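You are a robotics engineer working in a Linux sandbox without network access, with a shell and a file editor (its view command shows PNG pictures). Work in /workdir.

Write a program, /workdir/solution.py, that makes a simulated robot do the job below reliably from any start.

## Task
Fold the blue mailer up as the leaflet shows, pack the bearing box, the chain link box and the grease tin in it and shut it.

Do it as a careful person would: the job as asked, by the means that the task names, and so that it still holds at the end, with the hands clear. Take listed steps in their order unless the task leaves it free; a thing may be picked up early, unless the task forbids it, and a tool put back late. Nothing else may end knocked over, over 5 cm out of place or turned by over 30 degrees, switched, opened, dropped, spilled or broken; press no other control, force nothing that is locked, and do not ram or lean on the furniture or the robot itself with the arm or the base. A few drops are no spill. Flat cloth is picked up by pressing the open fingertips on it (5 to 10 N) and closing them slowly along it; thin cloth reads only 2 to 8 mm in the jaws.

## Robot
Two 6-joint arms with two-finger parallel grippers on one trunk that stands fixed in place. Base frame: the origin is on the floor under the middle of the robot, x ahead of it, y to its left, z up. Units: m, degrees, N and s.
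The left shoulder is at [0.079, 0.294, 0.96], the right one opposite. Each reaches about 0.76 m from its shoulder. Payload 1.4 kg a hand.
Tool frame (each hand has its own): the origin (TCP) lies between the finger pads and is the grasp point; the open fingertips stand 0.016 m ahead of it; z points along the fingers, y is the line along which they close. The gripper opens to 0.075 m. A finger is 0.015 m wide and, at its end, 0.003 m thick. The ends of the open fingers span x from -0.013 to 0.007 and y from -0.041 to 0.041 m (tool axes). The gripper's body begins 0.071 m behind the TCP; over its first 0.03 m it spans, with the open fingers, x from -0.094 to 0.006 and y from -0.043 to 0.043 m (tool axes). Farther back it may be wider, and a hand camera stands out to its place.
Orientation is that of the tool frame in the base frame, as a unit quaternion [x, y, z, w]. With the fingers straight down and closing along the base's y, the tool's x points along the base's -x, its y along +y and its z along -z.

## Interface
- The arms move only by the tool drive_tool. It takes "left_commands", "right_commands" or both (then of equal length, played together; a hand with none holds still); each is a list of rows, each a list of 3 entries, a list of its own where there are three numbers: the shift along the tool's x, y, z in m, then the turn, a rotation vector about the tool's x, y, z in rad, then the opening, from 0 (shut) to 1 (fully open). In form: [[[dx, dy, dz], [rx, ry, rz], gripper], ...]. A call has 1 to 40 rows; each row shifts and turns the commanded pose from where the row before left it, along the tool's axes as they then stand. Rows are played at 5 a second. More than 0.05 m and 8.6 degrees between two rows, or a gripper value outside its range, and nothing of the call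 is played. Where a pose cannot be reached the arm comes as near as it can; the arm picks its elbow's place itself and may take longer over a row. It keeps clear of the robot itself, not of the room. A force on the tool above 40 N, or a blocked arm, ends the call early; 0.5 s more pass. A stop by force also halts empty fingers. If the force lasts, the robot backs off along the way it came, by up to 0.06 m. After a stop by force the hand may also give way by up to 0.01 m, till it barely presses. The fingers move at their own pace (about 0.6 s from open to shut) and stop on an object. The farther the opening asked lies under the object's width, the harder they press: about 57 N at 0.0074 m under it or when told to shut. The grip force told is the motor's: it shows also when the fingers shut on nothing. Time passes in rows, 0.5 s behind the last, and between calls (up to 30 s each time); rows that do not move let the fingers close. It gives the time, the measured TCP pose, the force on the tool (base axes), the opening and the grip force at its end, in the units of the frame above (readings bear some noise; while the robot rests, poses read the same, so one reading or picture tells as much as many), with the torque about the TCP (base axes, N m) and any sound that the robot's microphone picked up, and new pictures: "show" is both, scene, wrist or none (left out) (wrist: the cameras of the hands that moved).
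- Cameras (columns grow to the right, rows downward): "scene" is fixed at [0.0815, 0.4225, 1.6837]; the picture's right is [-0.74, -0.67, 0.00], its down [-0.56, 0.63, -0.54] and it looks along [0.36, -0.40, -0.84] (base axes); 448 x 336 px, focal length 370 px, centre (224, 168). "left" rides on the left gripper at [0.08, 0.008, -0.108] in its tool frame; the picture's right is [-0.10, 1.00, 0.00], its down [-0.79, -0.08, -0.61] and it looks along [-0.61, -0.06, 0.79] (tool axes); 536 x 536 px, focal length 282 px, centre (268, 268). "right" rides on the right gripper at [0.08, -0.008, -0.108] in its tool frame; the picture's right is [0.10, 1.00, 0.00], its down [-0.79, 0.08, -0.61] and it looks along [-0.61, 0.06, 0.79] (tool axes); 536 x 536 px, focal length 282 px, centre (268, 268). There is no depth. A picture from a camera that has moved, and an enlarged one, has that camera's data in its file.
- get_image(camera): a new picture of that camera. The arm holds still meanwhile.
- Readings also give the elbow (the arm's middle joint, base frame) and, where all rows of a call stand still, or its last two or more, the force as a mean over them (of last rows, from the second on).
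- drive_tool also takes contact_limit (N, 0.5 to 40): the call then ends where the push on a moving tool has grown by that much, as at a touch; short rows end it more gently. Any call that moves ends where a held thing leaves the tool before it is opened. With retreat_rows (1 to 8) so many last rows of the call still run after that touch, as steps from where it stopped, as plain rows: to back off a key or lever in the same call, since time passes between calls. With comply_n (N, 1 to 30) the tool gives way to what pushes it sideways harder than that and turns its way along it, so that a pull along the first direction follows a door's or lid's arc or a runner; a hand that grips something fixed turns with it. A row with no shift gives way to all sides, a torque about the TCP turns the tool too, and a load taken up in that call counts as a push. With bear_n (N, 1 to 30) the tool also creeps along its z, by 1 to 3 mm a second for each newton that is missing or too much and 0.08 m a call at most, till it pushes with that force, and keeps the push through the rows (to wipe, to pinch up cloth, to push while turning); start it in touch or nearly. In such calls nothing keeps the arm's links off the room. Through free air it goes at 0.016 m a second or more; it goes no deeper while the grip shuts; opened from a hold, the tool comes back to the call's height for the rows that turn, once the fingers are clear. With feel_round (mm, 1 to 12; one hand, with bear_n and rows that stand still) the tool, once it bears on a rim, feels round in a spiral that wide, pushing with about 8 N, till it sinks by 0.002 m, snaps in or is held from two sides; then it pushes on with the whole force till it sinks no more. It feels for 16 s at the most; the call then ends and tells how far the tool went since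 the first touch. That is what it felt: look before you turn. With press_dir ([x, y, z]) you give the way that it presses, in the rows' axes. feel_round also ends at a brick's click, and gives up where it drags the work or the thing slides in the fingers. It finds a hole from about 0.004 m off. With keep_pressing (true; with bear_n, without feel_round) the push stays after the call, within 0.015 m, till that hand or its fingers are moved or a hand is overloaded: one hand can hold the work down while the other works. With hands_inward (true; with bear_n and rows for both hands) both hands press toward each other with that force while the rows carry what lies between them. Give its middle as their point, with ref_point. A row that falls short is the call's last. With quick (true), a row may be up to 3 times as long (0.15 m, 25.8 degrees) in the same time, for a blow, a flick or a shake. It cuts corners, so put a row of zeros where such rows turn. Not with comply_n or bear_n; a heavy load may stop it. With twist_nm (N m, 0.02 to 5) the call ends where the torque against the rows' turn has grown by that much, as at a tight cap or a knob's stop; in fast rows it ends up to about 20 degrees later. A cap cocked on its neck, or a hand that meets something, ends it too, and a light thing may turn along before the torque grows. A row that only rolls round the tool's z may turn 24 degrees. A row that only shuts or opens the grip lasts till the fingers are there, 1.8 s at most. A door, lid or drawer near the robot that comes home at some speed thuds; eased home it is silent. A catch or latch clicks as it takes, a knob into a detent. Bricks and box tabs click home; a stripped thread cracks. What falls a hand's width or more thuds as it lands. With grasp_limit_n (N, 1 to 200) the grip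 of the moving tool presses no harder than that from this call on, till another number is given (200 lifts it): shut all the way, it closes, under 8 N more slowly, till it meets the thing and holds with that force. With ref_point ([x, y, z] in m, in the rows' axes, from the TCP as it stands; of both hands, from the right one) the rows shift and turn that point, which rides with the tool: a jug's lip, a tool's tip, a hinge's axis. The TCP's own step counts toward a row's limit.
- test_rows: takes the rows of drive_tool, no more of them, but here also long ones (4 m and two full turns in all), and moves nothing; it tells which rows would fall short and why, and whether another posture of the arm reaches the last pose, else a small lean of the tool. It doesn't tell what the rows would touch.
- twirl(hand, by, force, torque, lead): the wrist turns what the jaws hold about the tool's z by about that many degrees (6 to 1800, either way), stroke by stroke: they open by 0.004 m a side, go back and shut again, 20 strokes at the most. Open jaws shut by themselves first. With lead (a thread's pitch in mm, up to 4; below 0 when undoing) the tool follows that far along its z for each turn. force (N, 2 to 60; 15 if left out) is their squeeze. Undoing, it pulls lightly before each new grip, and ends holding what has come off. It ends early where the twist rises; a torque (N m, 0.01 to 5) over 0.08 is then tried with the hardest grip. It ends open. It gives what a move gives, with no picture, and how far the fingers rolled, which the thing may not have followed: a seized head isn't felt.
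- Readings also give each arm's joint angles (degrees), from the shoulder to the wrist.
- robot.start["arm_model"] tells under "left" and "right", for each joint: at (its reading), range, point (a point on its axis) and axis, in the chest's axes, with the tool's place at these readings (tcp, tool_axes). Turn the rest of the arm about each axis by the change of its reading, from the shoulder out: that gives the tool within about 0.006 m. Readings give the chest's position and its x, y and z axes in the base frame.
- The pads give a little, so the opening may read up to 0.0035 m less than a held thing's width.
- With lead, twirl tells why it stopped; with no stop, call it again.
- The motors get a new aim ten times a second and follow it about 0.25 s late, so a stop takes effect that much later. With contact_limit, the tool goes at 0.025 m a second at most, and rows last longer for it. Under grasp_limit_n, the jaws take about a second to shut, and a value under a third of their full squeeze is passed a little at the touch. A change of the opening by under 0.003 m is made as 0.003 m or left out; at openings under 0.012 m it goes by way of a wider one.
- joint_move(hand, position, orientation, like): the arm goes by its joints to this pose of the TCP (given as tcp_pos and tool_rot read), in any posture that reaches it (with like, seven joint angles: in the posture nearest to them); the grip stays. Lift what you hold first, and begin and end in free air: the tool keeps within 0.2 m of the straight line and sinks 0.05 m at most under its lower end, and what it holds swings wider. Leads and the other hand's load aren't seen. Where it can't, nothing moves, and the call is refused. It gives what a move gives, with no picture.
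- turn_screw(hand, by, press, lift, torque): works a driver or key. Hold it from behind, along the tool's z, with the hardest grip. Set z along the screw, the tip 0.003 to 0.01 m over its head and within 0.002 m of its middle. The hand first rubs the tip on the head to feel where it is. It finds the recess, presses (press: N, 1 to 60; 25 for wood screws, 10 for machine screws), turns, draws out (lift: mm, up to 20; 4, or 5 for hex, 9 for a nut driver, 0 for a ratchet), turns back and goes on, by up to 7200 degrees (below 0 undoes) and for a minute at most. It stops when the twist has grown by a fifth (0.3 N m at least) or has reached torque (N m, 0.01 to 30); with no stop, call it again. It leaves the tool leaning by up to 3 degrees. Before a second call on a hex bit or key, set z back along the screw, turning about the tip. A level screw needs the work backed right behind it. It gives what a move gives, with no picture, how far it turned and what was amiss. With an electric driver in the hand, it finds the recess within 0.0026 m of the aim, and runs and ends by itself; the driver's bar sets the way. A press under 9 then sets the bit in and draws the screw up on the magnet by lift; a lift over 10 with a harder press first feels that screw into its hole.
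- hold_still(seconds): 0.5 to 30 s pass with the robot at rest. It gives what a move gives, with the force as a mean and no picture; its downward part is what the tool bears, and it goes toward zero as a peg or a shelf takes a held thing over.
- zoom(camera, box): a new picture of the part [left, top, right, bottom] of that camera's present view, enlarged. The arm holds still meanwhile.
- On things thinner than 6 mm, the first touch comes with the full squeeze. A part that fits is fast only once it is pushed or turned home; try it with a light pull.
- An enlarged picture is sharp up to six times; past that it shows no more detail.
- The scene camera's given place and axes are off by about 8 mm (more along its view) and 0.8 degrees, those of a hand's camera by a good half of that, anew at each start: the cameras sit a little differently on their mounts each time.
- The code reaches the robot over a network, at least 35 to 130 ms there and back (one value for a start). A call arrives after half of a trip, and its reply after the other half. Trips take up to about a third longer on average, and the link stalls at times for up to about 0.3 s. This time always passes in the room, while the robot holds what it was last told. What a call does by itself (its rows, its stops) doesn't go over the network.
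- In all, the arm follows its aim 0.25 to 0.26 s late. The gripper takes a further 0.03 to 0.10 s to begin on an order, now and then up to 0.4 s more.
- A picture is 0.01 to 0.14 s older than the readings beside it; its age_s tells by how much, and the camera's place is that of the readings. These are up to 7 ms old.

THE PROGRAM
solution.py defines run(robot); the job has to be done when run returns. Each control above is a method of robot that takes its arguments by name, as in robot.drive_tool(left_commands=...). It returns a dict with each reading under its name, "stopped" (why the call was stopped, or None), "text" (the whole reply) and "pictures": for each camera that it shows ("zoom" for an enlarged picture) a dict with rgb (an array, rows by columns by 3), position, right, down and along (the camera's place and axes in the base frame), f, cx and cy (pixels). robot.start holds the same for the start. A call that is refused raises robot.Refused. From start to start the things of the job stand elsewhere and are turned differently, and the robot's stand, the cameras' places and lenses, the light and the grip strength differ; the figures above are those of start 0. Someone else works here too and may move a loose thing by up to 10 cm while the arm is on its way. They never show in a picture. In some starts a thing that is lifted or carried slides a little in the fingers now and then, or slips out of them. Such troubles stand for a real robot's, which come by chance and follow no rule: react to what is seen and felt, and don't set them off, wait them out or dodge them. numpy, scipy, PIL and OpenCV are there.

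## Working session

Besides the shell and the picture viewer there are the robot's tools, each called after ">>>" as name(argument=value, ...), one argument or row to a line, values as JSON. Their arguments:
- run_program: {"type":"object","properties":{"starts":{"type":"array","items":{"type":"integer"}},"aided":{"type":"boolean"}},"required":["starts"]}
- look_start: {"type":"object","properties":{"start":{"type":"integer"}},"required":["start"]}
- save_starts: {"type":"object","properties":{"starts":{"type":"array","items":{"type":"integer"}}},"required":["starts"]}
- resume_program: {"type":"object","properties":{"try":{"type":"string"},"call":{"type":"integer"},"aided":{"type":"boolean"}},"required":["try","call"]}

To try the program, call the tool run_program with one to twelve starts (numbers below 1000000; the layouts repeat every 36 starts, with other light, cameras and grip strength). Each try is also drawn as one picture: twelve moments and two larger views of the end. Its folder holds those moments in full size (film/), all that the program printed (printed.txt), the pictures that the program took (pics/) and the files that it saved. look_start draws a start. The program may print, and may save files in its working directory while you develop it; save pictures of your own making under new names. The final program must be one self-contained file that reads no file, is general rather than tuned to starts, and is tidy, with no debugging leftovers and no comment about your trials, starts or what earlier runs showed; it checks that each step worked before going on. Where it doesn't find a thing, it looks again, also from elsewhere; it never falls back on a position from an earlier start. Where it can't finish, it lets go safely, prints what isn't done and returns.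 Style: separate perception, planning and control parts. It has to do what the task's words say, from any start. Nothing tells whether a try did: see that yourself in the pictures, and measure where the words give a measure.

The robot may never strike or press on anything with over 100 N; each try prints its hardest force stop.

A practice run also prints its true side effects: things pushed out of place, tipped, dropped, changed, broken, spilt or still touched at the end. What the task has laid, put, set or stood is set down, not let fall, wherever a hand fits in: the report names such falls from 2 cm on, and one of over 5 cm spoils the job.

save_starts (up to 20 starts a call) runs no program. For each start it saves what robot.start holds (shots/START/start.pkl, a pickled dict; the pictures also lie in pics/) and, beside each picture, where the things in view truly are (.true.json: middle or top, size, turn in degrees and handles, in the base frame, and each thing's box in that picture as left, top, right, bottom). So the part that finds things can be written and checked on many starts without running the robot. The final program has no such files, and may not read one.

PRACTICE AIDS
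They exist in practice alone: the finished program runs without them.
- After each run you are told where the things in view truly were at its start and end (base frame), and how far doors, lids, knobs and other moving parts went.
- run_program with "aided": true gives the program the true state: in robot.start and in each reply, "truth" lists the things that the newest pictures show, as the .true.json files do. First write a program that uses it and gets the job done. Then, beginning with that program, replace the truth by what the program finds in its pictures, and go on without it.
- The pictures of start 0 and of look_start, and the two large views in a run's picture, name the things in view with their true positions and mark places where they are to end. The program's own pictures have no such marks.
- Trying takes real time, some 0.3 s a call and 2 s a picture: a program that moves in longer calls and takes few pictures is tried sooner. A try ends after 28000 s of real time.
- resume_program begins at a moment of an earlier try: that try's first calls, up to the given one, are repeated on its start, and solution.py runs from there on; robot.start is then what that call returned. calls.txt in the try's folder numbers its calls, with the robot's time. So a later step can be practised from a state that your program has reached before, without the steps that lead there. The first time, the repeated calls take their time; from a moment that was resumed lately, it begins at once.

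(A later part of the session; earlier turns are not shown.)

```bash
        stroke = self.begin(hand, stroke, [*curled(side, 0, 0), "front", "back"])
        self.play(hand, stroke, "approach", "sweep")
        self.mailer = self.mailer.bent({sided(ear, side): 95 for ear in ("ear_front", "ear_back")})
        brace = None if self.locked else self.brace(helper)
        self.play(hand, stroke, "work")
        if (self.arms[hand].pose().p - self.arms[hand].goal().p)[2] > 0.012:
            raise JobFailed("the inner wall would not go down")
        self.play(hand, stroke, "pinch", "ease", "iron", "relax", "leave")
        if brace:
            self.arms[helper].hold = brace
            self.let_go(helper)

    def close_side(self, side):
        """Rolls the inner wall down till both its tabs have clicked into the floor."""
        hand, (outer, inner) = HANDS[side < 0], curled(side, 0, 0)
        for _ in range(4):
            if self.body.clicks >= 2:
                return self.lock_side(side)
            if self.mailer.angles[outer] < 78:
                self.roll_side(side)
            else:
                self.play(hand, self.prepare(hand, self.plan(hand, seat_designs(side))))
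            if self.body.clicks < 2:
                self.observe({outer: 15, inner: 15, "front": 4, "back": 4}, mover=hand)
        raise JobFailed(f"the tabs of the {inner} wall would not click home")

    def lock_side(self, side):
        self.locked |= curled(side, 90, 180) | {sided(ear, side): 90 for ear in ("ear_front", "ear_back")}
        self.mailer = self.mailer.bent(self.locked)
        self.observe({sided(ear, -side): 6 for ear in ("ear_front", "ear_back")})
        self.body.clicks = 0
EOF
cat > dev/g_kpack.py <<'EOF'

    # ---- packing ----

    def look_down(self, hand, x, y):
        """Looks at a place on the bench from above, and notes the spares that show."""
        posture = overhead_posture(self.arms[hand].model, hand, np.array([x, y, SPARE_LEVEL]), self.space(hand))
        if posture is None:
            return {}
        self.go(hand, posture, FULL_GAP)
        view = self.body.look(hand)
        seen = {spare: pose for spare in SPARES if (pose := find_spare(view, spare))}
        self.spares |= seen
        self.tray = {spare: pose.p for spare, pose in seen.items()} | self.tray
        return seen

    def search(self, spare):
        last = [self.spares[spare].p[:2]] if spare in self.spares else []
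        for place in last + LOOKOUTS + [self.mailer.pose.p[:2]]:
            if spare in self.look_down("right", *place):
                return
        raise JobFailed(f"the {spare.name} is nowhere to be seen")

    def is_packed(self, spare):
        """Whether the spare lies in the mailer, clear of where the lid's flaps go."""
        corners = self.mailer.pose.inverse() @ self.spares[spare] @ spare.corners
        return bool(np.all(np.abs(corners[:, :2] - [0.003, 0]) < [0.054, 0.082]))

    def holds(self, stroke):
        return abs(self.body.gap("right") - stroke.width + 0.001) < 0.005

    def plan_packing(self, spare):
        """A stroke that packs the spare; if the mailer must stand elsewhere for it, that is done instead."""
        designs, room = pack_designs(spare, self.spares[spare]), self.room(without=spare)
        for place, brushing in product([self.mailer.pose, *PACK_PLACES], ((), ("tuck",))):
            mailer = self.mailer.placed(place)
            space = Space(mailer.cloud(brushing), self.arms["left"].spheres(), room)
            stroke = choose_stroke(self.arms["right"].model, mailer, designs, lambda *_: space, 7)
            if stroke is not None and stroke.merit > 2.5:
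                if place is self.mailer.pose:
                    return stroke
                self.place(place)
                self.let_go("right")
                return None
        raise JobFailed(f"there is no room to take the {spare.name}")

    def pick(self, spare, stroke):
        """Takes the spare up and returns the stroke as it was done; None if the spare has moved."""
        self.go("right", stroke.postures[0], stroke.steps()[0].gap, rest=3)
        self.body.move("right", stroke.parts["approach"], rest=4)
        self.arms["right"].learn_lag()
        pose = find_spare(self.body.look("right"), spare)
        if pose is None or np.linalg.norm(pose.p - self.spares[spare].p) > 0.012:
            self.body.move("right", stroke.parts["lift"][1:])
            return None
        self.spares[spare] = Pose(pose.p, self.spares[spare].R)
        stroke = drawn_up(partial(pack_stroke, spare, self.spares[spare], *stroke.design.args[2:]), self.mailer)
        self.play("right", stroke, "grasp", "lift")
        return stroke

    def lay_in(self, stroke):
        """Carries what the right hand holds into the mailer; False if it is lost on the way."""
        arm = self.arms["right"]
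        self.go("right", posture_for(arm.model, stroke.parts["carry"][0].pose), load=stroke.load)
        self.glance(HANDS, ("lid", "tuck"))
        if not self.holds(stroke):
            return False
        stroke = stroke.design(self.mailer)
        self.play("right", stroke, "lower")
        arm.learn_lag()
        self.play("right", stroke, "lay", "leave")
        return True

    def put_back(self, stroke):
        """Sets what the right hand holds down where it was taken from."""
        above, taken = stroke.parts["lift"][-1].pose, stroke.parts["grasp"][0].pose
        self.body.withdraw("right", 0, max(0, above.p[2] - self.arms["right"].pose().p[2]), release=0)
        self.go("right", posture_for(self.arms["right"].model, above), load=stroke.load)
        self.body.move("right", [Step(taken.shifted(0.01 * EZ)), Step(taken, speed=0.012)]
                       + [Step(taken, gap=stroke.width + 0.01)] * 6 + [Step(above)])

    def pack(self, spare):
        for _ in range(7):
            self.search(spare)
            if self.is_packed(spare):
                return
            stroke = self.plan_packing(spare)
            stroke = stroke and self.pick(spare, stroke)
            try:
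                if stroke and self.holds(stroke) and self.lay_in(stroke):
                    self.spares[spare] = self.mailer.pose @ Pose(spare.slot)
                    return
            except JobFailed:
                if self.holds(stroke) and self.arms["right"].gap < stroke.width:
                    self.put_back(stroke)
                raise
        raise JobFailed(f"the {spare.name} could not be packed")

    def pack_all(self):
        self.busy = "right", {}
        if not self.spares:
            self.place(PACK_PLACES[0])
        self.let_go("right")
        self.park("left")
        for spare in SPARES:
            if spare not in self.spares:
                self.search(spare)
        for _ in range(3):
            for spare in SPARES:
                if not self.is_packed(spare):
                    self.pack(spare)
            seen = self.look_down("right", *self.mailer.pose.p[:2])
            self.glance(["right"])
            for spare in set(SPARES) - set(seen):
                self.search(spare)
            if all(map(self.is_packed, SPARES)):
                self.spares = {}
                return
        raise JobFailed("the spares do not all lie in the mailer")
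EOF
cat > dev/g_llid.py <<'EOF'

    # ---- the lid ----

    def bend_wing(self, side):
        wing, hand = sided("wing", side), HANDS[side < 0]
        for _ in range(4):
            if self.mailer.angles[wing] > 83:
                return
            self.place(LID_PLACE)
            stroke = self.plan(hand, *(self.steered(hand, partial(push_stroke, wing, side * along, 0.041, 168, 0.028))
                                       for along in (0.005, 0.015)))
            self.hold(other(hand), partial(front_clasp_designs, -side), stroke, force=12)
            self.perform(hand, stroke, {"lid": 6, wing: 15})
        raise JobFailed(f"the {wing} would not bend")

    def plan_on_lid(self, designs):
        """Plans a stroke of the right hand, and steadies the mailer for it with the left one."""
        self.place(TUCK_PLACE)
        self.let_go("right")
        stroke = self.plan("right", designs)
        self.hold("left", partial(steady_designs, 1), stroke, force=16)
        return stroke

    def bend_tuck(self):
        for _ in range(4):
            if self.mailer.angles["tuck"] > 42:
                return
            self.perform("right", self.plan_on_lid(tuck_bend_designs()), {"lid": 10, "tuck": 12})
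        raise JobFailed("the tuck flap would not bend")

    def tuck_in(self):
        watch = {"lid": 12, "tuck": 12}
        stroke = self.begin("right", self.plan_on_lid(lid_designs(tuck_in_stroke)), watch)
        self.play("right", stroke)
        self.rivals.append(self.mailer.bent({"lid": 54, "tuck": 60}))
        self.play("right", shut_stroke(*stroke.design.args, self.mailer), "work", "leave")
        self.observe(watch, mover="right")

    def shut_lid(self):
        for _ in range(5):
            if self.mailer.opening() < 4:
                return
            if self.mailer.opening() < 22 and self.mailer.angles["tuck"] > 80:
                self.perform("right", self.plan_on_lid(lid_designs(shut_stroke)), {"lid": 8, "tuck": 5})
            else:
                self.tuck_in()
        raise JobFailed("the lid would not stay shut")


def run(robot):
    job = Job(robot)
    try:
        job.work()
        for hand in HANDS:
            job.park(hand)
    except JobFailed as trouble:
        print(f"Stopped: {trouble}.")
        for name, _ in job.left_to_do:
            print("Not done:", name)
        with suppress(JobFailed):
            job.free_hands()
EOF
python3 - <<'EOF'
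def sub(path, *pairs):
    s=open(path).read()
    for a,b in pairs:
        assert s.count(a)==1,(path,a,s.count(a))
        s=s.replace(a,b)
    open(path,'w').write(s)
sub('/workdir/dev/a_base.py',("from copy import copy","from contextlib import suppress\nfrom copy import copy"),
('''def about(point''','''def is_near(pose, goal, distance, angle):
    return bool(np.all(np.less(pose.gap(goal), (distance, angle))))


def about(point'''))
sub('/workdir/dev/e_plan.py',('''def joint_margin(''','''def posture_for(model, pose):
    q = find_posture(model, pose)
    if q is None:
        raise JobFailed(f"the arm cannot reach {np.round(pose.p, 3)}")
    return q


def joint_margin('''))
sub('/workdir/dev/e_strokes.py',("def viewing_posture(model, hand, view,","def viewing_posture(model, view, hand,"),
('''def push_stroke(''','''def tip_over_plans(wall):
    return [[partial(tip_over_stroke, wall, along, 0.0626, 168, tilt, flip) for tilt in (8, 16) for flip in (1, -1)]
            for along in (-0.03, 0.02)]


def push_stroke('''))
sub('/workdir/dev/d_spares.py',('''"""The spare's pose on the bench and how well it fits there; None if it is not in view."""''','''"""The spare's pose on the bench; None if it is not in view."""'''),
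("    return max((fit for fit in fits if fit[1] > 0.5), key=lambda fit: fit[1], default=None)","    pose, merit = max(fits, key=lambda fit: fit[1], default=(None, 0))\n    return pose if merit > 0.5 else None"))
EOF
python3 --version; sh dev/lib.sh; python3 -m pyflakes tmp/lib.py 2>&1 | head
```

```text
Python 3.13.15
python3.13: No module named pyflakes
```

```bash
cd /workdir && ls dev tmp && wc -l dev/[a-x]_*.py && cat dev/mk.sh tmp/d.sh dev/lib.sh dev/show.sh
```

```text
dev:
a_base.py
b_model.py
b_spares.py
c_arm.py
d_see.py
d_spares.py
e1.py
e10.py
e11.py
e12.py
e13.py
e14.py
e15.py
e16.py
e17.py
e18.py
e19.py
e2.py
e20.py
e21.py
e22.py
e23.py
e24.py
e25.py
e26.py
e27.py
e28.py
e29.py
e3.py
e30.py
e31.py
e32.py
e33.py
e34.py
e35.py
e36.py
e37.py
e38.py
e39.py
e4.py
e40.py
e41.py
e5.py
e6.py
e7.py
e8.py
e9.py
e_plan.py
e_strokes.py
e_tpack.py
e_ulid.py
f_ctl.py
fit0.py
g_job.py
g_kpack.py
g_llid.py
kin.py
lib.sh
lib0.py
lib1.py
mk.sh
model.py
mont.py
show.sh
x_dev.py
y_cal.py
y_prim.py

tmp:
a.png
b.png
body.py
body2.py
body3.py
body4.py
cal.py
cal2.py
carry.py
d.sh
dry.py
e_ulid_old.py
ext.py
fing.py
geo.py
h.py
items.png
kp.py
ld.py
lib.py
m.png
old1
pk.py
pk2.py
reach.py
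rect.png
rect.py
sc0.png
sc1.png
scan.py
see.py
sp.py
sp2.py
sp3.py
t.py
t2.py
t3.py
t4.py
tab.py
tips.py
top.png
top.py
turn_ear.txt
tv.py
   122 dev/a_base.py
   190 dev/b_model.py
    26 dev/b_spares.py
   145 dev/c_arm.py
   404 dev/d_see.py
    82 dev/d_spares.py
   259 dev/e_plan.py
   510 dev/e_strokes.py
    45 dev/e_tpack.py
   111 dev/e_ulid.py
   206 dev/f_ctl.py
   393 dev/g_job.py
   118 dev/g_kpack.py
    61 dev/g_llid.py
    95 dev/x_dev.py
  2767 total
cd /workdir; cat dev/[a-w]_*.py dev/x_dev.py "$@" > solution.py; python3 -m py_compile solution.py
# dry-run then build
cd /workdir; sh dev/lib.sh; cat > tmp/t2.py <<EOF
from dry import *
use('$1'); lib.load=lambda p,r:dry(getjob(p)); lib.run(None)
EOF
cd tmp; python3 t2.py 2>&1 | tail -${2:-6} | cut -c1-220; cd ..; sh dev/mk.sh dev/$1
cd /workdir; cat dev/[a-w]_*.py > tmp/lib.py
cd /workdir; n=${3:-$(ls runs | tail -1 | cut -c1-3)}; for d in runs/${n}_*; do echo "== $d"; sed 's/np.float64//g; s/\(\.[0-9]\)[0-9]\{6,\}/\1/g' $d/log.txt | cut -c1-${1:-260} | grep -v "${2:-^@@@}"; grep -v '^$' $d/printed.txt | tail -3; done
```

```bash
cd /workdir && cat dev/f_ctl.py dev/g_job.py
```

```text
# =============================================================================
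# Control
# =============================================================================

ROW_TIME = 0.2


class Arm:
    """One arm's state, and the rows that make its soft joints follow a path.

    hold: the stroke by which it holds the mailer; astray: the robot's command may differ from the one kept here."""

    def __init__(self, start, hand):
        self.hand, self.model = hand, ArmModel(start, hand)
        self.chain = self.model.chain
        self.q = joint_reading(start, hand)
        self.aim, self.command = self.q.copy(), self.q.copy()
        self.way, self.force = np.zeros(6), np.zeros(3)
        self.gap = min(FULL_GAP, start[hand + "_finger_gap"])
        self.trim = np.zeros((2, 6))
        self.hold, self.astray = None, False

    def pose(self):
        return self.model.tool(self.q, self.way)

    def goal(self):
        return self.model.tool(self.aim, self.way)

    def camera(self):
        return self.model.camera(self.q + self.model.give(self.q, self.force), self.way)

    def spheres(self):
        """The room that the arm takes, both where it is and where it is told to be."""
        return np.vstack([arm_spheres(self.model, q, self.gap) for q in (self.aim, self.command)])

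    def lag(self):
        """How far each joint trails its command, for the way it last went."""
        load = np.abs(self.chain.weight_torque(self.aim))
        friction = np.radians([0.33, 0.4, 0.7, 0.5, 0.6, 0.6] + load * [0, 0.09, 0.02, 0.7, 0.7, 0])
        forward = (1 + self.way) / 2
        return self.way * friction + forward * self.trim[1] + (1 - forward) * self.trim[0]

    def learn_lag(self):
        """Takes most of what the resting arm is short of its aim into the lag."""
        self.trim += (0.5 + 0.25 * np.array([-self.way, self.way])) * np.clip(self.aim - self.q, -0.012, 0.012)

    def row_counts(self, steps, speed):
        counts, pose = [], self.goal()
        for step in steps:
            distance, angle = pose.gap(step.pose)
            pace, pose = (step.speed or speed) * ROW_TIME, step.pose
            counts.append(int(max(1, np.ceil(max(distance / pace, angle / min(7.0, pace * 400)) - 0.02))))
        return counts

    def track(self, steps, speed, counts=None):
        """Joint aims, gaps and forces, one for each row, along straight lines through the steps."""
        out, q, pose, gap, force = [], self.aim, self.goal(), self.gap, self.force
        for step, count in zip(steps, self.row_counts(steps, speed) if counts is None else counts):
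            new_gap = gap if step.gap is None else step.gap
            for k in np.arange(1, count + 1) / count:
                q, miss = self.model.solve(pose.toward(step.pose, k), q, self.way, margin=np.radians(1.5))
                if miss > 0.002:
                    raise JobFailed(f"the {self.hand} arm cannot reach {np.round(step.pose.p, 3)}")
                out.append((q, gap + k * (new_gap - gap), force + k * (step.force - force)))
            pose, gap, force = step.pose, new_gap, step.force
        return out

    def joint_track(self, postures, gap=None):
        out, q = [], self.aim
        for posture in postures:
            travel = self.chain.forward(q)[0].gap(self.chain.forward(posture)[0])[0]
            count = int(max(1, np.ceil(max(np.degrees(np.abs(posture - q)).max() / 7, travel / 0.035))))
            out += [(q + (posture - q) * k / count, self.gap if gap is None else gap, np.zeros(3))
                    for k in range(1, count + 1)]
            q = posture
        return out

    def advance(self, aim, gap, force):
        """The command that brings the joints to this aim against their friction."""
        change = aim - self.aim
        self.way = np.where(np.abs(change) > np.radians(0.04), np.sign(change),
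                            np.clip(self.way + change / np.radians(0.04), -1, 1))
        self.aim, self.gap, self.force = aim, gap, force
        self.trim *= np.exp(-np.abs(change).max())
        return self.clamp(aim + self.lag() + self.chain.lead(aim, force))

    def clamp(self, q):
        return np.clip(q, self.chain.limits[:, 0] + 0.004, self.chain.limits[:, 1] - 0.004)

    def rows_needed(self, start, command):
        distance, angle = self.chain.forward(start)[0].gap(self.chain.forward(command)[0])
        return int(max(1, np.ceil(max(distance / 0.046, angle / 8.2))))

    def rows(self, start, command, gap, count):
        first, last = self.chain.forward(start)[0], self.chain.forward(command)[0]
        poses = [first.toward(last, k / count) for k in range(count + 1)]
        changes = [before.inverse() @ pose for before, pose in zip(poses, poses[1:])]
        return [[change.p.tolist(), log_rot(change.R).tolist(), float(np.clip(gap / FULL_GAP, 0, 1))]
                for change in changes]

    def start_afresh(self, command):
        self.aim, self.command = self.q.copy(), command.copy()
        self.way, self.force, self.hold = np.zeros(6), np.zeros(3), None


class Body:
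    """Both arms and the cameras, behind the robot's calls."""

    def __init__(self, robot):
        self.robot, self.reply = robot, robot.start
        self.arms = {hand: Arm(robot.start, hand) for hand in HANDS}
        self.clicks = 0

    def _call(self, control, **arguments):
        try:
            self.reply = getattr(self.robot, control)(**arguments)
        except self.robot.Refused as refusal:
            raise JobFailed(str(refusal)) from refusal
        self.clicks += str(self.reply.get("heard")).count("click")
        for hand, arm in self.arms.items():
            if hand + "_joint angles" in self.reply:
                arm.q = joint_reading(self.reply, hand)
        return self.reply

    def _play(self, frames, **options):
        """Plays frames, each a joint command and a gap for every moving hand, in as few calls as may be."""
        while frames:
            rows, ends = {hand: [] for hand in frames[0]}, []
            for frame in frames:
                count = max(self.arms[hand].rows_needed(self.arms[hand].command, frame[hand][0]) for hand in frame)
                if ends and ends[-1] + count > 40:
                    break
                for hand, (command, gap) in frame.items():
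                    rows[hand] += self.arms[hand].rows(self.arms[hand].command, command, gap, count)
                    self.arms[hand].command = command
                ends.append(len(rows[hand]))
            reply = self._call("drive_tool", **{hand + "_commands": r for hand, r in rows.items()}, **options)
            if "left the tool" in (reply["stopped"] or ""):
                for hand in rows:
                    self.arms[hand].command, self.arms[hand].astray = self.arms[hand].q.copy(), True
                row = int(re.search(r"row (\d+)", reply["stopped"])[1])
                frames = frames[min(len(frames) - 1, np.searchsorted(ends, row)):]
            elif reply["stopped"] or "out of reach" in reply["text"]:
                raise JobFailed(reply["stopped"] or re.search(r".*out of reach.*", reply["text"])[0])
            else:
                frames = frames[len(ends):]

    def follow(self, tracks, rest=1, **options):
        """Plays the arms' tracks together; the shorter one holds still at its end."""
        count = max(len(track) for track in tracks.values()) + rest
        commands = {hand: [(self.arms[hand].advance(*point), point[1]) for point in track] for hand, track in tracks.items()}
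        self._play([{hand: c[min(k, len(c) - 1)] for hand, c in commands.items()} for k in range(count)], **options)

    def move(self, hand, steps, speed=0.04, **options):
        """One hand goes through its steps; if the other holds the work down, it leans against the push."""
        tracks, holder = {hand: self.arms[hand].track(steps, speed)}, self.arms[other(hand)]
        if holder.hold and (any(force[:2].any() for _, _, force in tracks[hand]) or holder.force[:2].any()):
            tracks[holder.hand] = [(holder.aim, holder.gap, bracing(force, holder.force[2]))
                                   for _, _, force in tracks[hand]]
        self.follow(tracks, **options)

    def move_both(self, steps, speed=0.04, **options):
        """Both hands go through their steps, keeping pace with each other."""
        counts = np.max([self.arms[hand].row_counts(steps[hand], speed) for hand in HANDS], 0)
        self.follow({hand: self.arms[hand].track(steps[hand], speed, counts) for hand in HANDS}, **options)

    def settle(self, hand, within=0.003):
        """Nudges the joints that have stuck well short of their aim or slid past it."""
        arm = self.arms[hand]
        for _ in range(2):
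            arm.learn_lag()
            if arm.pose().gap(arm.goal())[0] < within:
                break
            error = arm.aim - arm.q
            arm.way = np.where(error * arm.way > 0, np.sign(error), 0.6 * np.sign(error) * (np.abs(error) > 0.003))
            self.follow({hand: [(arm.aim, arm.gap, arm.force)]}, rest=2)

    def resync(self, hand):
        """Gives a free arm an absolute command, so that later rows start from a known pose."""
        arm, pose = self.arms[hand], pose_reading(self.reply, hand).shifted(0.004 * EZ)
        self._call("joint_move", hand=hand, position=pose.p.tolist(), orientation=self.reply[hand + "_tool_rot"],
                   like=self.reply[hand + "_joint angles"])
        arm.start_afresh(arm.chain.inverse(pose, arm.q)[0])
        arm.astray = False

    def withdraw(self, hand, back, up, release):
        """From wherever a stroke was cut short, opens by so much, and draws the fingers back and up."""
        arm = self.arms[hand]
        if release:
            arm.gap = min(FULL_GAP, self.gap(hand) + release * (self.gap(hand) > 0.001))
        rising = pose_reading(self.reply, hand).R.T @ EZ
        shifts = [np.zeros(3)] * 5 + [-back / 8 * EZ] * 8 + [up / 6 * rising] * 6 + [np.zeros(3)] * 2
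        arm.hold, arm.astray = None, True
        self._call("drive_tool", **{hand + "_commands": [[s.tolist(), [0, 0, 0], arm.gap / FULL_GAP] for s in shifts]})

    def gap(self, hand):
        return self.reply[hand + "_finger_gap"]

    def look(self, camera):
        picture = self.robot.get_image(camera=camera)["pictures"][camera]
        blockers = np.vstack([arm_spheres(arm.model, arm.q, arm.gap) for arm in self.arms.values()])
        if camera not in HANDS:
            return View(picture, blockers=blockers)
        return View(picture, self.arms[camera].camera(), blockers, 8 if self.arms[camera].force.any() else 1)


# =============================================================================
# The job
# =============================================================================

class Worker:
    """What is known of the bench, and the ways to move about, look and hold the mailer."""

    def __init__(self, robot):
        self.body = Body(robot)
        self.arms = self.body.arms
        self.mailer, self.locked = None, {}
        self.rivals = []                # other shapes that the mailer may have till it is seen well
        self.busy = "left", {}          # the hand that worked last, and the creases that it worked on
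        self.spares, self.tray = {}, {}
        self.chance = np.random.default_rng(0)

    # ---- moving about ----

    def room(self, without=None):
        return Room(list(self.tray.values()), {spare: pose for spare, pose in self.spares.items() if spare is not without})

    def space(self, hand):
        shapes = [self.mailer, *self.rivals] if self.mailer else [Mailer(SIDE_PLACE)]
        return Space(np.vstack([shape.cloud() for shape in shapes]), self.arms[other(hand)].spheres(), self.room())

    def go(self, hand, posture, gap=None, rest=4, **more):
        """Takes an arm through free space to a posture."""
        arm = self.arms[hand]
        if arm.astray:
            self.body.resync(hand)
        route = find_route(arm.model, arm.aim, posture, max(arm.gap, gap or 0.0), self.space(hand), **more)
        self.body.follow({hand: arm.joint_track(route, gap)}, rest=rest)
        if rest > 2:
            arm.learn_lag()

    def let_go(self, hand):
        """Takes the pressure off a hand that holds the mailer, and lifts it."""
        arm = self.arms[hand]
        if arm.hold:
            pose = arm.goal()
            opening, arm.hold = [Step(pose, gap=0.032)] * 5 * arm.hold.clasps, None
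            self.body.move(hand, [Step(pose, force=arm.force / 2), Step(pose), *opening, Step(pose.shifted(0.045 * EZ))], rest=4)

    def park(self, hand):
        self.let_go(hand)
        if not np.allclose(self.arms[hand].aim, PARKED):
            self.go(hand, PARKED, rest=1)

    def free_hands(self):
        """Gets both hands clear after a step has been cut short."""
        for hand in (self.busy[0], other(self.busy[0])):
            arm = self.arms[hand]
            if self.space(hand).clearance(arm_spheres(arm.model, arm.q, arm.gap)) < 0.025:
                self.body.withdraw(hand, 0.06, 0.04, release=0.02)
        for hand in HANDS:
            self.body.resync(hand)
        for hand in (self.busy[0], other(self.busy[0])):
            self.park(hand)

    # ---- looking ----

    def unlocked(self, spread):
        spread = {name: 2.5 for name, angle in self.mailer.angles.items() if abs(angle) > 5} | spread
        return {name: width for name, width in spread.items() if name not in self.locked}

    def sight(self, views, spread):
        """The best fit near the expected shape; failing that, with wider creases or at another place."""
        seen = track_mailer(views, self.mailer, spread)
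        wide = {name: 40 for name in seen.unsure(spread) if spread.get(name, 0) > 6}
        if wide:
            seen = max(seen, track_mailer(views, self.mailer, spread | wide), key=lambda s: s.merit)
        if seen.share() < 0.45:
            guess = search_mailer([*views, self.body.look("scene")], self.mailer)
            seen = max(seen, track_mailer(views, guess, spread), key=lambda s: s.merit)
        return seen

    def observe(self, watch=(), mover=None):
        """Fits the mailer to new pictures; while it is in doubt, the mover looks from elsewhere.

        watch: the creases that may have changed, and by about how many degrees."""
        spread, views = self.unlocked(dict(watch)), [self.body.look(hand) for hand in HANDS]
        seen = self.sight(views, spread)
        doubts = seen.unsure(spread)
        doubts += [name for name, width in spread.items() if name not in doubts
                   and abs(seen.mailer.angles[name] - self.mailer.angles[name]) > 5 + width]
        for _ in range(2):
            if not doubts or mover is None:
                break
            self.rivals.append(seen.mailer)
            posture = viewing_posture(self.arms[mover].model, views[HANDS.index(mover)], mover, seen.mailer,
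                                      [name for name in doubts if name != "floor"], self.space(mover), self.chance)
            if posture is not None:
                self.go(mover, posture)
                views.append(self.body.look(mover))
                seen = self.sight(views, spread)
                doubts = seen.unsure(spread)
        if seen.is_lost():
            raise JobFailed("the mailer is not to be seen")
        self.mailer, self.rivals = seen.mailer, []

    def glance(self, hands, watch=()):
        """Brings the mailer up to date if these cameras show it well."""
        spread = self.unlocked(dict.fromkeys(watch, 3))
        seen = track_mailer([self.body.look(hand) for hand in hands], self.mailer, spread)
        if seen.is_lost():
            raise JobFailed("the mailer has moved")
        if "floor" not in seen.unsure(spread):
            self.mailer = seen.mailer

    # ---- strokes ----

    def plan(self, hand, *groups, others=NO_SPHERES):
        """The best stroke of the first group of designs that has one with some margin, or else of all."""
        space_at, strokes = spaces(self.mailer, others), []
        for designs in groups:
            stroke = choose_stroke(self.arms[hand].model, self.mailer, designs() if callable(designs) else designs, space_at)
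            if stroke is not None and stroke.merit > 4:
                return stroke
            strokes += [stroke] if stroke else []
        if not strokes:
            raise JobFailed(f"the {hand} hand has no room to work")
        return max(strokes, key=lambda stroke: stroke.merit)

    def steered(self, hand, design):
        return partial(steered_designs, self.arms[hand].model, self.mailer, design, spaces(self.mailer))

    def prepare(self, hand, stroke, watch=()):
        """Goes to the stroke's beginning, looks again, and fits the stroke to the mailer as it then stands."""
        self.let_go(hand)
        self.go(hand, stroke.postures[0], stroke.steps()[0].gap)
        self.glance([hand], watch)
        return drawn_up(stroke.design, self.mailer)

    def play(self, hand, stroke, *parts):
        """Does these parts of a stroke, or all of them."""
        for name in parts or stroke.parts:
            steps = stroke.parts[name]
            self.body.move(hand, steps, rest={"leave": 4, "approach": 2}.get(name, 1), grasp_limit_n=stroke.grips.get(name, 25))
            if name == "approach":
                self.body.settle(hand)
            self.mailer = self.mailer.bent(next((step.bends for step in steps[::-1] if step.bends), {}))

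    def begin(self, hand, stroke, watch):
        stroke = self.prepare(hand, stroke, watch)
        self.busy, self.rivals = (hand, watch), [self.mailer]
        return stroke

    def perform(self, hand, stroke, watch):
        self.play(hand, self.begin(hand, stroke, watch))
        self.observe(watch, mover=hand)

    def take_hold(self, hand, stroke):
        self.play(hand, self.prepare(hand, stroke), "approach", "press")
        self.arms[hand].hold = stroke

    def hold(self, hand, designs, work, force=14):
        """Holds the mailer on the bench, out of the way of the other hand's stroke."""
        arm, space_at = self.arms[hand], spaces_beside(self.mailer, work)
        if arm.hold:
            kept = Stroke(arm.hold.handled, hold=[Step(arm.goal(), arm.gap, bracing(work.push(), -force))])
            kept.rate(arm.model, space_at)
            if kept.merit > 5:
                return self.body.move(hand, [Step(arm.goal(), force=-force * EZ)])
        stroke = choose_stroke(arm.model, self.mailer, designs(force=force, push=work.push()), space_at)
        if stroke is None:
            raise JobFailed(f"the {hand} hand has no room to hold the mailer down")
        self.let_go(hand)
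        if sphere_distances(stroke.swept(), self.arms[other(hand)].spheres()).min() < 0.03:
            self.park(other(hand))
        self.take_hold(hand, stroke)

    def hold_down(self, hand, spots, work):
        """Holds the mailer by this hand's side wall once that is finished, and till then by pressing on one of these spots."""
        finished = self.mailer.is_rolled(side_of(hand))
        self.hold(hand, partial(side_clasp_designs, side_of(hand)) if finished else partial(press_designs, hand, spots, 0.06), work)

    # ---- moving the mailer ----

    def drag(self, goal):
        """Both hands press on the mailer and slide it to the goal."""
        strokes, taken = {}, NO_SPHERES
        for hand in HANDS[::-1]:
            strokes[hand] = self.plan(hand, press_designs(hand, drag_spots(hand, self.mailer), force=8, goal=goal), others=taken)
            taken = strokes[hand].spheres[0]
        for hand in HANDS:
            self.let_go(hand)
        for hand, stroke in strokes.items():
            self.go(hand, stroke.postures[0], 0.0)
        planned = self.mailer.pose
        self.observe()
        if not is_near(self.mailer.pose, planned, 0.015, 5):
            return
        for part in ("approach", "press"):
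            self.body.move_both({hand: stroke.design(self.mailer).parts[part] for hand, stroke in strokes.items()})
        for _ in range(4):
            if is_near(self.mailer.pose, goal, 0.004, 1.5):
                break
            self.body.move_both({hand: drag_steps(self.arms[hand].goal(), stroke.design.args[1], 8, self.mailer.pose, goal)
                                 for hand, stroke in strokes.items()}, rest=3)
            self.mailer = self.mailer.placed(goal)
            self.observe()
        for hand, stroke in strokes.items():
            self.arms[hand].hold = stroke
            self.let_go(hand)

    def slide(self, goal):
        """The right hand takes a wall and slides the mailer to the goal."""
        arm = self.arms["right"]
        self.park("left")
        if not (arm.hold and arm.hold.clasps):
            self.take_hold("right", self.plan("right", side_clasp_designs(-1, force=2, goal=goal),
                                              front_clasp_designs(-1, force=2, goal=goal)))
        self.body.move("right", slide_steps(arm.goal(), self.mailer.pose, goal), rest=4)
        self.mailer = self.mailer.placed(goal)
        self.observe()

    def place(self, goal):
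        for _ in range(5):
            if is_near(self.mailer.pose, goal, 0.01, 3):
                return
            move = self.slide if self.mailer.is_rolled(-1) else self.drag
            move(self.mailer.pose.toward(goal, min(1.0, 35 / max(self.mailer.pose.gap(goal)[1], 1))))
        raise JobFailed("the mailer would not slide into place")


class Job(Worker):
    """The steps of the leaflet, and the packing."""

    TRIES = 4

    def __init__(self, robot):
        super().__init__(robot)
        self.left_to_do = [
            ("find the blank", self.calibrate),
            *((f"raise the {wall} wall", partial(self.raise_wall, wall)) for wall in WALL_PLACES),
            *((f"fold in the {HANDS[side < 0]} {wall} ear", partial(self.fold_ear, wall, side)) for wall, side in EAR_PLACES),
            *((f"raise the {HANDS[side < 0]} side wall", partial(self.raise_side, side)) for side in (-1, 1)),
            *((f"roll in the {HANDS[side < 0]} side wall", partial(self.close_side, side)) for side in (-1, 1)),
            ("pack the spares", self.pack_all),
            *((f"bend the lid's {HANDS[side < 0]} wing", partial(self.bend_wing, side)) for side in (-1, 1)),
            ("bend the tuck flap", self.bend_tuck),
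            ("shut the lid", self.shut_lid)]

    def work(self):
        while self.left_to_do:
            self.attempt(self.left_to_do[0][1])
            self.left_to_do.pop(0)

    def attempt(self, step):
        """Does a step; whenever it fails, frees the hands, looks again and starts it over."""
        for tries in range(self.TRIES):
            try:
                if tries:
                    self.recover()
                return step()
            except JobFailed:
                if tries == self.TRIES - 1:
                    raise

    def recover(self):
        self.free_hands()
        if self.mailer:
            hand, watch = self.busy
            self.observe(dict.fromkeys(watch, 15), mover=hand)

    def calibrate(self):
        """Finds the flat blank, and measures both arms against it."""
        self.mailer = None
        blank = locate_flat_blank([self.body.look(camera) for camera in ("scene", *HANDS)], BENCH + CARD)
        if blank is None:
            raise JobFailed("the blank is not to be seen")
        calibration = Calibration({hand: arm.model for hand, arm in self.arms.items()}, blank)
        for hand, count in (("right", 8), ("left", 8), ("right", 1)):
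            arm, views = self.arms[hand], []
            self.park(other(hand))
            for posture in survey_postures(arm.model, hand, calibration.blank, count, self.chance):
                self.go(hand, posture, FULL_GAP)
                views.append(self.body.look(hand))
                shows = calibration.add(hand, arm.q.copy(), arm.way.copy(), views[-1])
            if len(views) > 4:
                calibration.add_fingertips(hand, views)
        if not (calibration.is_sound() and shows):
            raise JobFailed("the pictures of the blank do not agree")
        self.mailer = Mailer(calibration.blank)

    # ---- the front and the back wall ----

    def lift_ear(self, wall):
        ear, outward = sided("ear_" + wall, 1), 1 if wall == "back" else -1
        stroke = self.plan("left", ear_lifts(wall))
        self.hold_down("right", [(x, -185) for x in (16 * outward, 0, 16)], stroke)
        self.perform("left", stroke, {ear: 15})

    def raise_wall(self, wall):
        ear = sided("ear_" + wall, 1)
        for _ in range(8):
            if self.mailer.angles[wall] > 70:
                return
            self.place(WALL_PLACES[wall])
            now, ear_now = self.mailer.angles[wall], self.mailer.angles[ear]
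            if now < 12 and ear_now < 25:
                self.lift_ear(wall)
                continue
            if wall == "front" and now > 35 and ear_now < 22:
                groups = tip_over_plans(wall)
            else:
                groups = [designs for top, designs in carry_plans(wall) if rest_angle(top) > now - 5]
            stroke = self.plan("left", *groups)
            self.hold_down("right", [(0, -190), (16, -190)], stroke)
            self.perform("left", stroke, {wall: 8, ear: 15, sided("ear_" + wall, -1): 6})
        raise JobFailed(f"the {wall} wall would not stand up")

    def fold_ear(self, wall, side):
        ear, hand = sided("ear_" + wall, side), HANDS[side < 0]
        for _ in range(4):
            if self.mailer.angles[ear] > 58:
                return
            self.place(EAR_PLACES[wall, side])
            down = -np.sign(self.mailer.crease(ear)[1][2])
            stroke = self.plan(hand, *(self.steered(hand, partial(push_stroke, ear, down * lower, 0.044, 140, 0.03))
                                       for lower in (0.012, 0.0, -0.005)))
            self.hold_down(other(hand), [(x, -190 * side) for x in (0, 16, 32)], stroke)
            self.perform(hand, stroke, {wall: 4, ear: 15})
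        raise JobFailed(f"the {ear} would not fold in")

    # ---- the side walls ----

    def hold_floor(self, hand, work):
        self.hold_down(hand, [(x, y * side_of(hand)) for y in (25, 40, 55) for x in (0, -8)], work)

    def raise_side(self, side):
        hand, (outer, inner) = HANDS[side < 0], curled(side, 0, 0)
        for _ in range(6):
            if self.mailer.angles[outer] > 25:
                return
            self.place(SIDE_PLACE)
            stroke = self.plan(hand, side_designs(raise_side_stroke, side) if self.mailer.angles[inner] > 10 else side_lifts(side))
            self.hold_floor(other(hand), stroke)
            self.perform(hand, stroke, {outer: 10, inner: 10, sided("ear_back", side): 8})
        raise JobFailed(f"the {outer} wall would not rise")

    def brace(self, hand):
        """This hand draws the front and the back wall upright by the ears on its side."""
        arm, side = self.arms[hand], side_of(hand)
        watch = {name: 5 for name in ("front", "back", sided("ear_front", side), sided("ear_back", side))}
        self.let_go(hand)
        self.observe(watch)
        stroke = self.prepare(hand, self.plan(hand, brace_designs(side), others=self.arms[other(hand)].spheres()), watch)
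        self.play(hand, stroke)
        for _ in range(3):
            self.observe(watch)
            lean = [UPRIGHT - self.mailer.angles[wall] for wall in ("front", "back")]
            if max(lean) < 3:
                return stroke
            pose = arm.goal().shifted(0.0005 * (lean[0] - lean[1]) * self.mailer.pose.R[:, 0])
            self.body.move(hand, [Step(pose, gap=arm.gap - 0.001 * max(sum(lean), 3.5), force=arm.force)] * 4, rest=3)
        raise JobFailed("the walls would not stand upright")

    def roll_side(self, side):
        hand, helper = HANDS[side < 0], HANDS[side > 0]
        stroke = self.plan(hand, side_designs(roll_stroke, side))
        self.hold_floor(helper, stroke)
        stroke = self.begin(hand, stroke, [*curled(side, 0, 0), "front", "back"])
        self.play(hand, stroke, "approach", "sweep")
        self.mailer = self.mailer.bent({sided(ear, side): 95 for ear in ("ear_front", "ear_back")})
        brace = None if self.locked else self.brace(helper)
        self.play(hand, stroke, "work")
        if (self.arms[hand].pose().p - self.arms[hand].goal().p)[2] > 0.012:
            raise JobFailed("the inner wall would not go down")
        self.play(hand, stroke, "pinch", "ease", "iron", "relax", "leave")
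        if brace:
            self.arms[helper].hold = brace
            self.let_go(helper)

    def close_side(self, side):
        """Rolls the inner wall down till both its tabs have clicked into the floor."""
        hand, (outer, inner) = HANDS[side < 0], curled(side, 0, 0)
        for _ in range(4):
            if self.body.clicks >= 2:
                return self.lock_side(side)
            if self.mailer.angles[outer] < 78:
                self.roll_side(side)
            else:
                self.play(hand, self.prepare(hand, self.plan(hand, seat_designs(side))))
            if self.body.clicks < 2:
                self.observe({outer: 15, inner: 15, "front": 4, "back": 4}, mover=hand)
        raise JobFailed(f"the tabs of the {inner} wall would not click home")

    def lock_side(self, side):
        self.locked |= curled(side, 90, 180) | {sided(ear, side): 90 for ear in ("ear_front", "ear_back")}
        self.mailer = self.mailer.bent(self.locked)
        self.observe({sided(ear, -side): 6 for ear in ("ear_front", "ear_back")})
        self.body.clicks = 0
```

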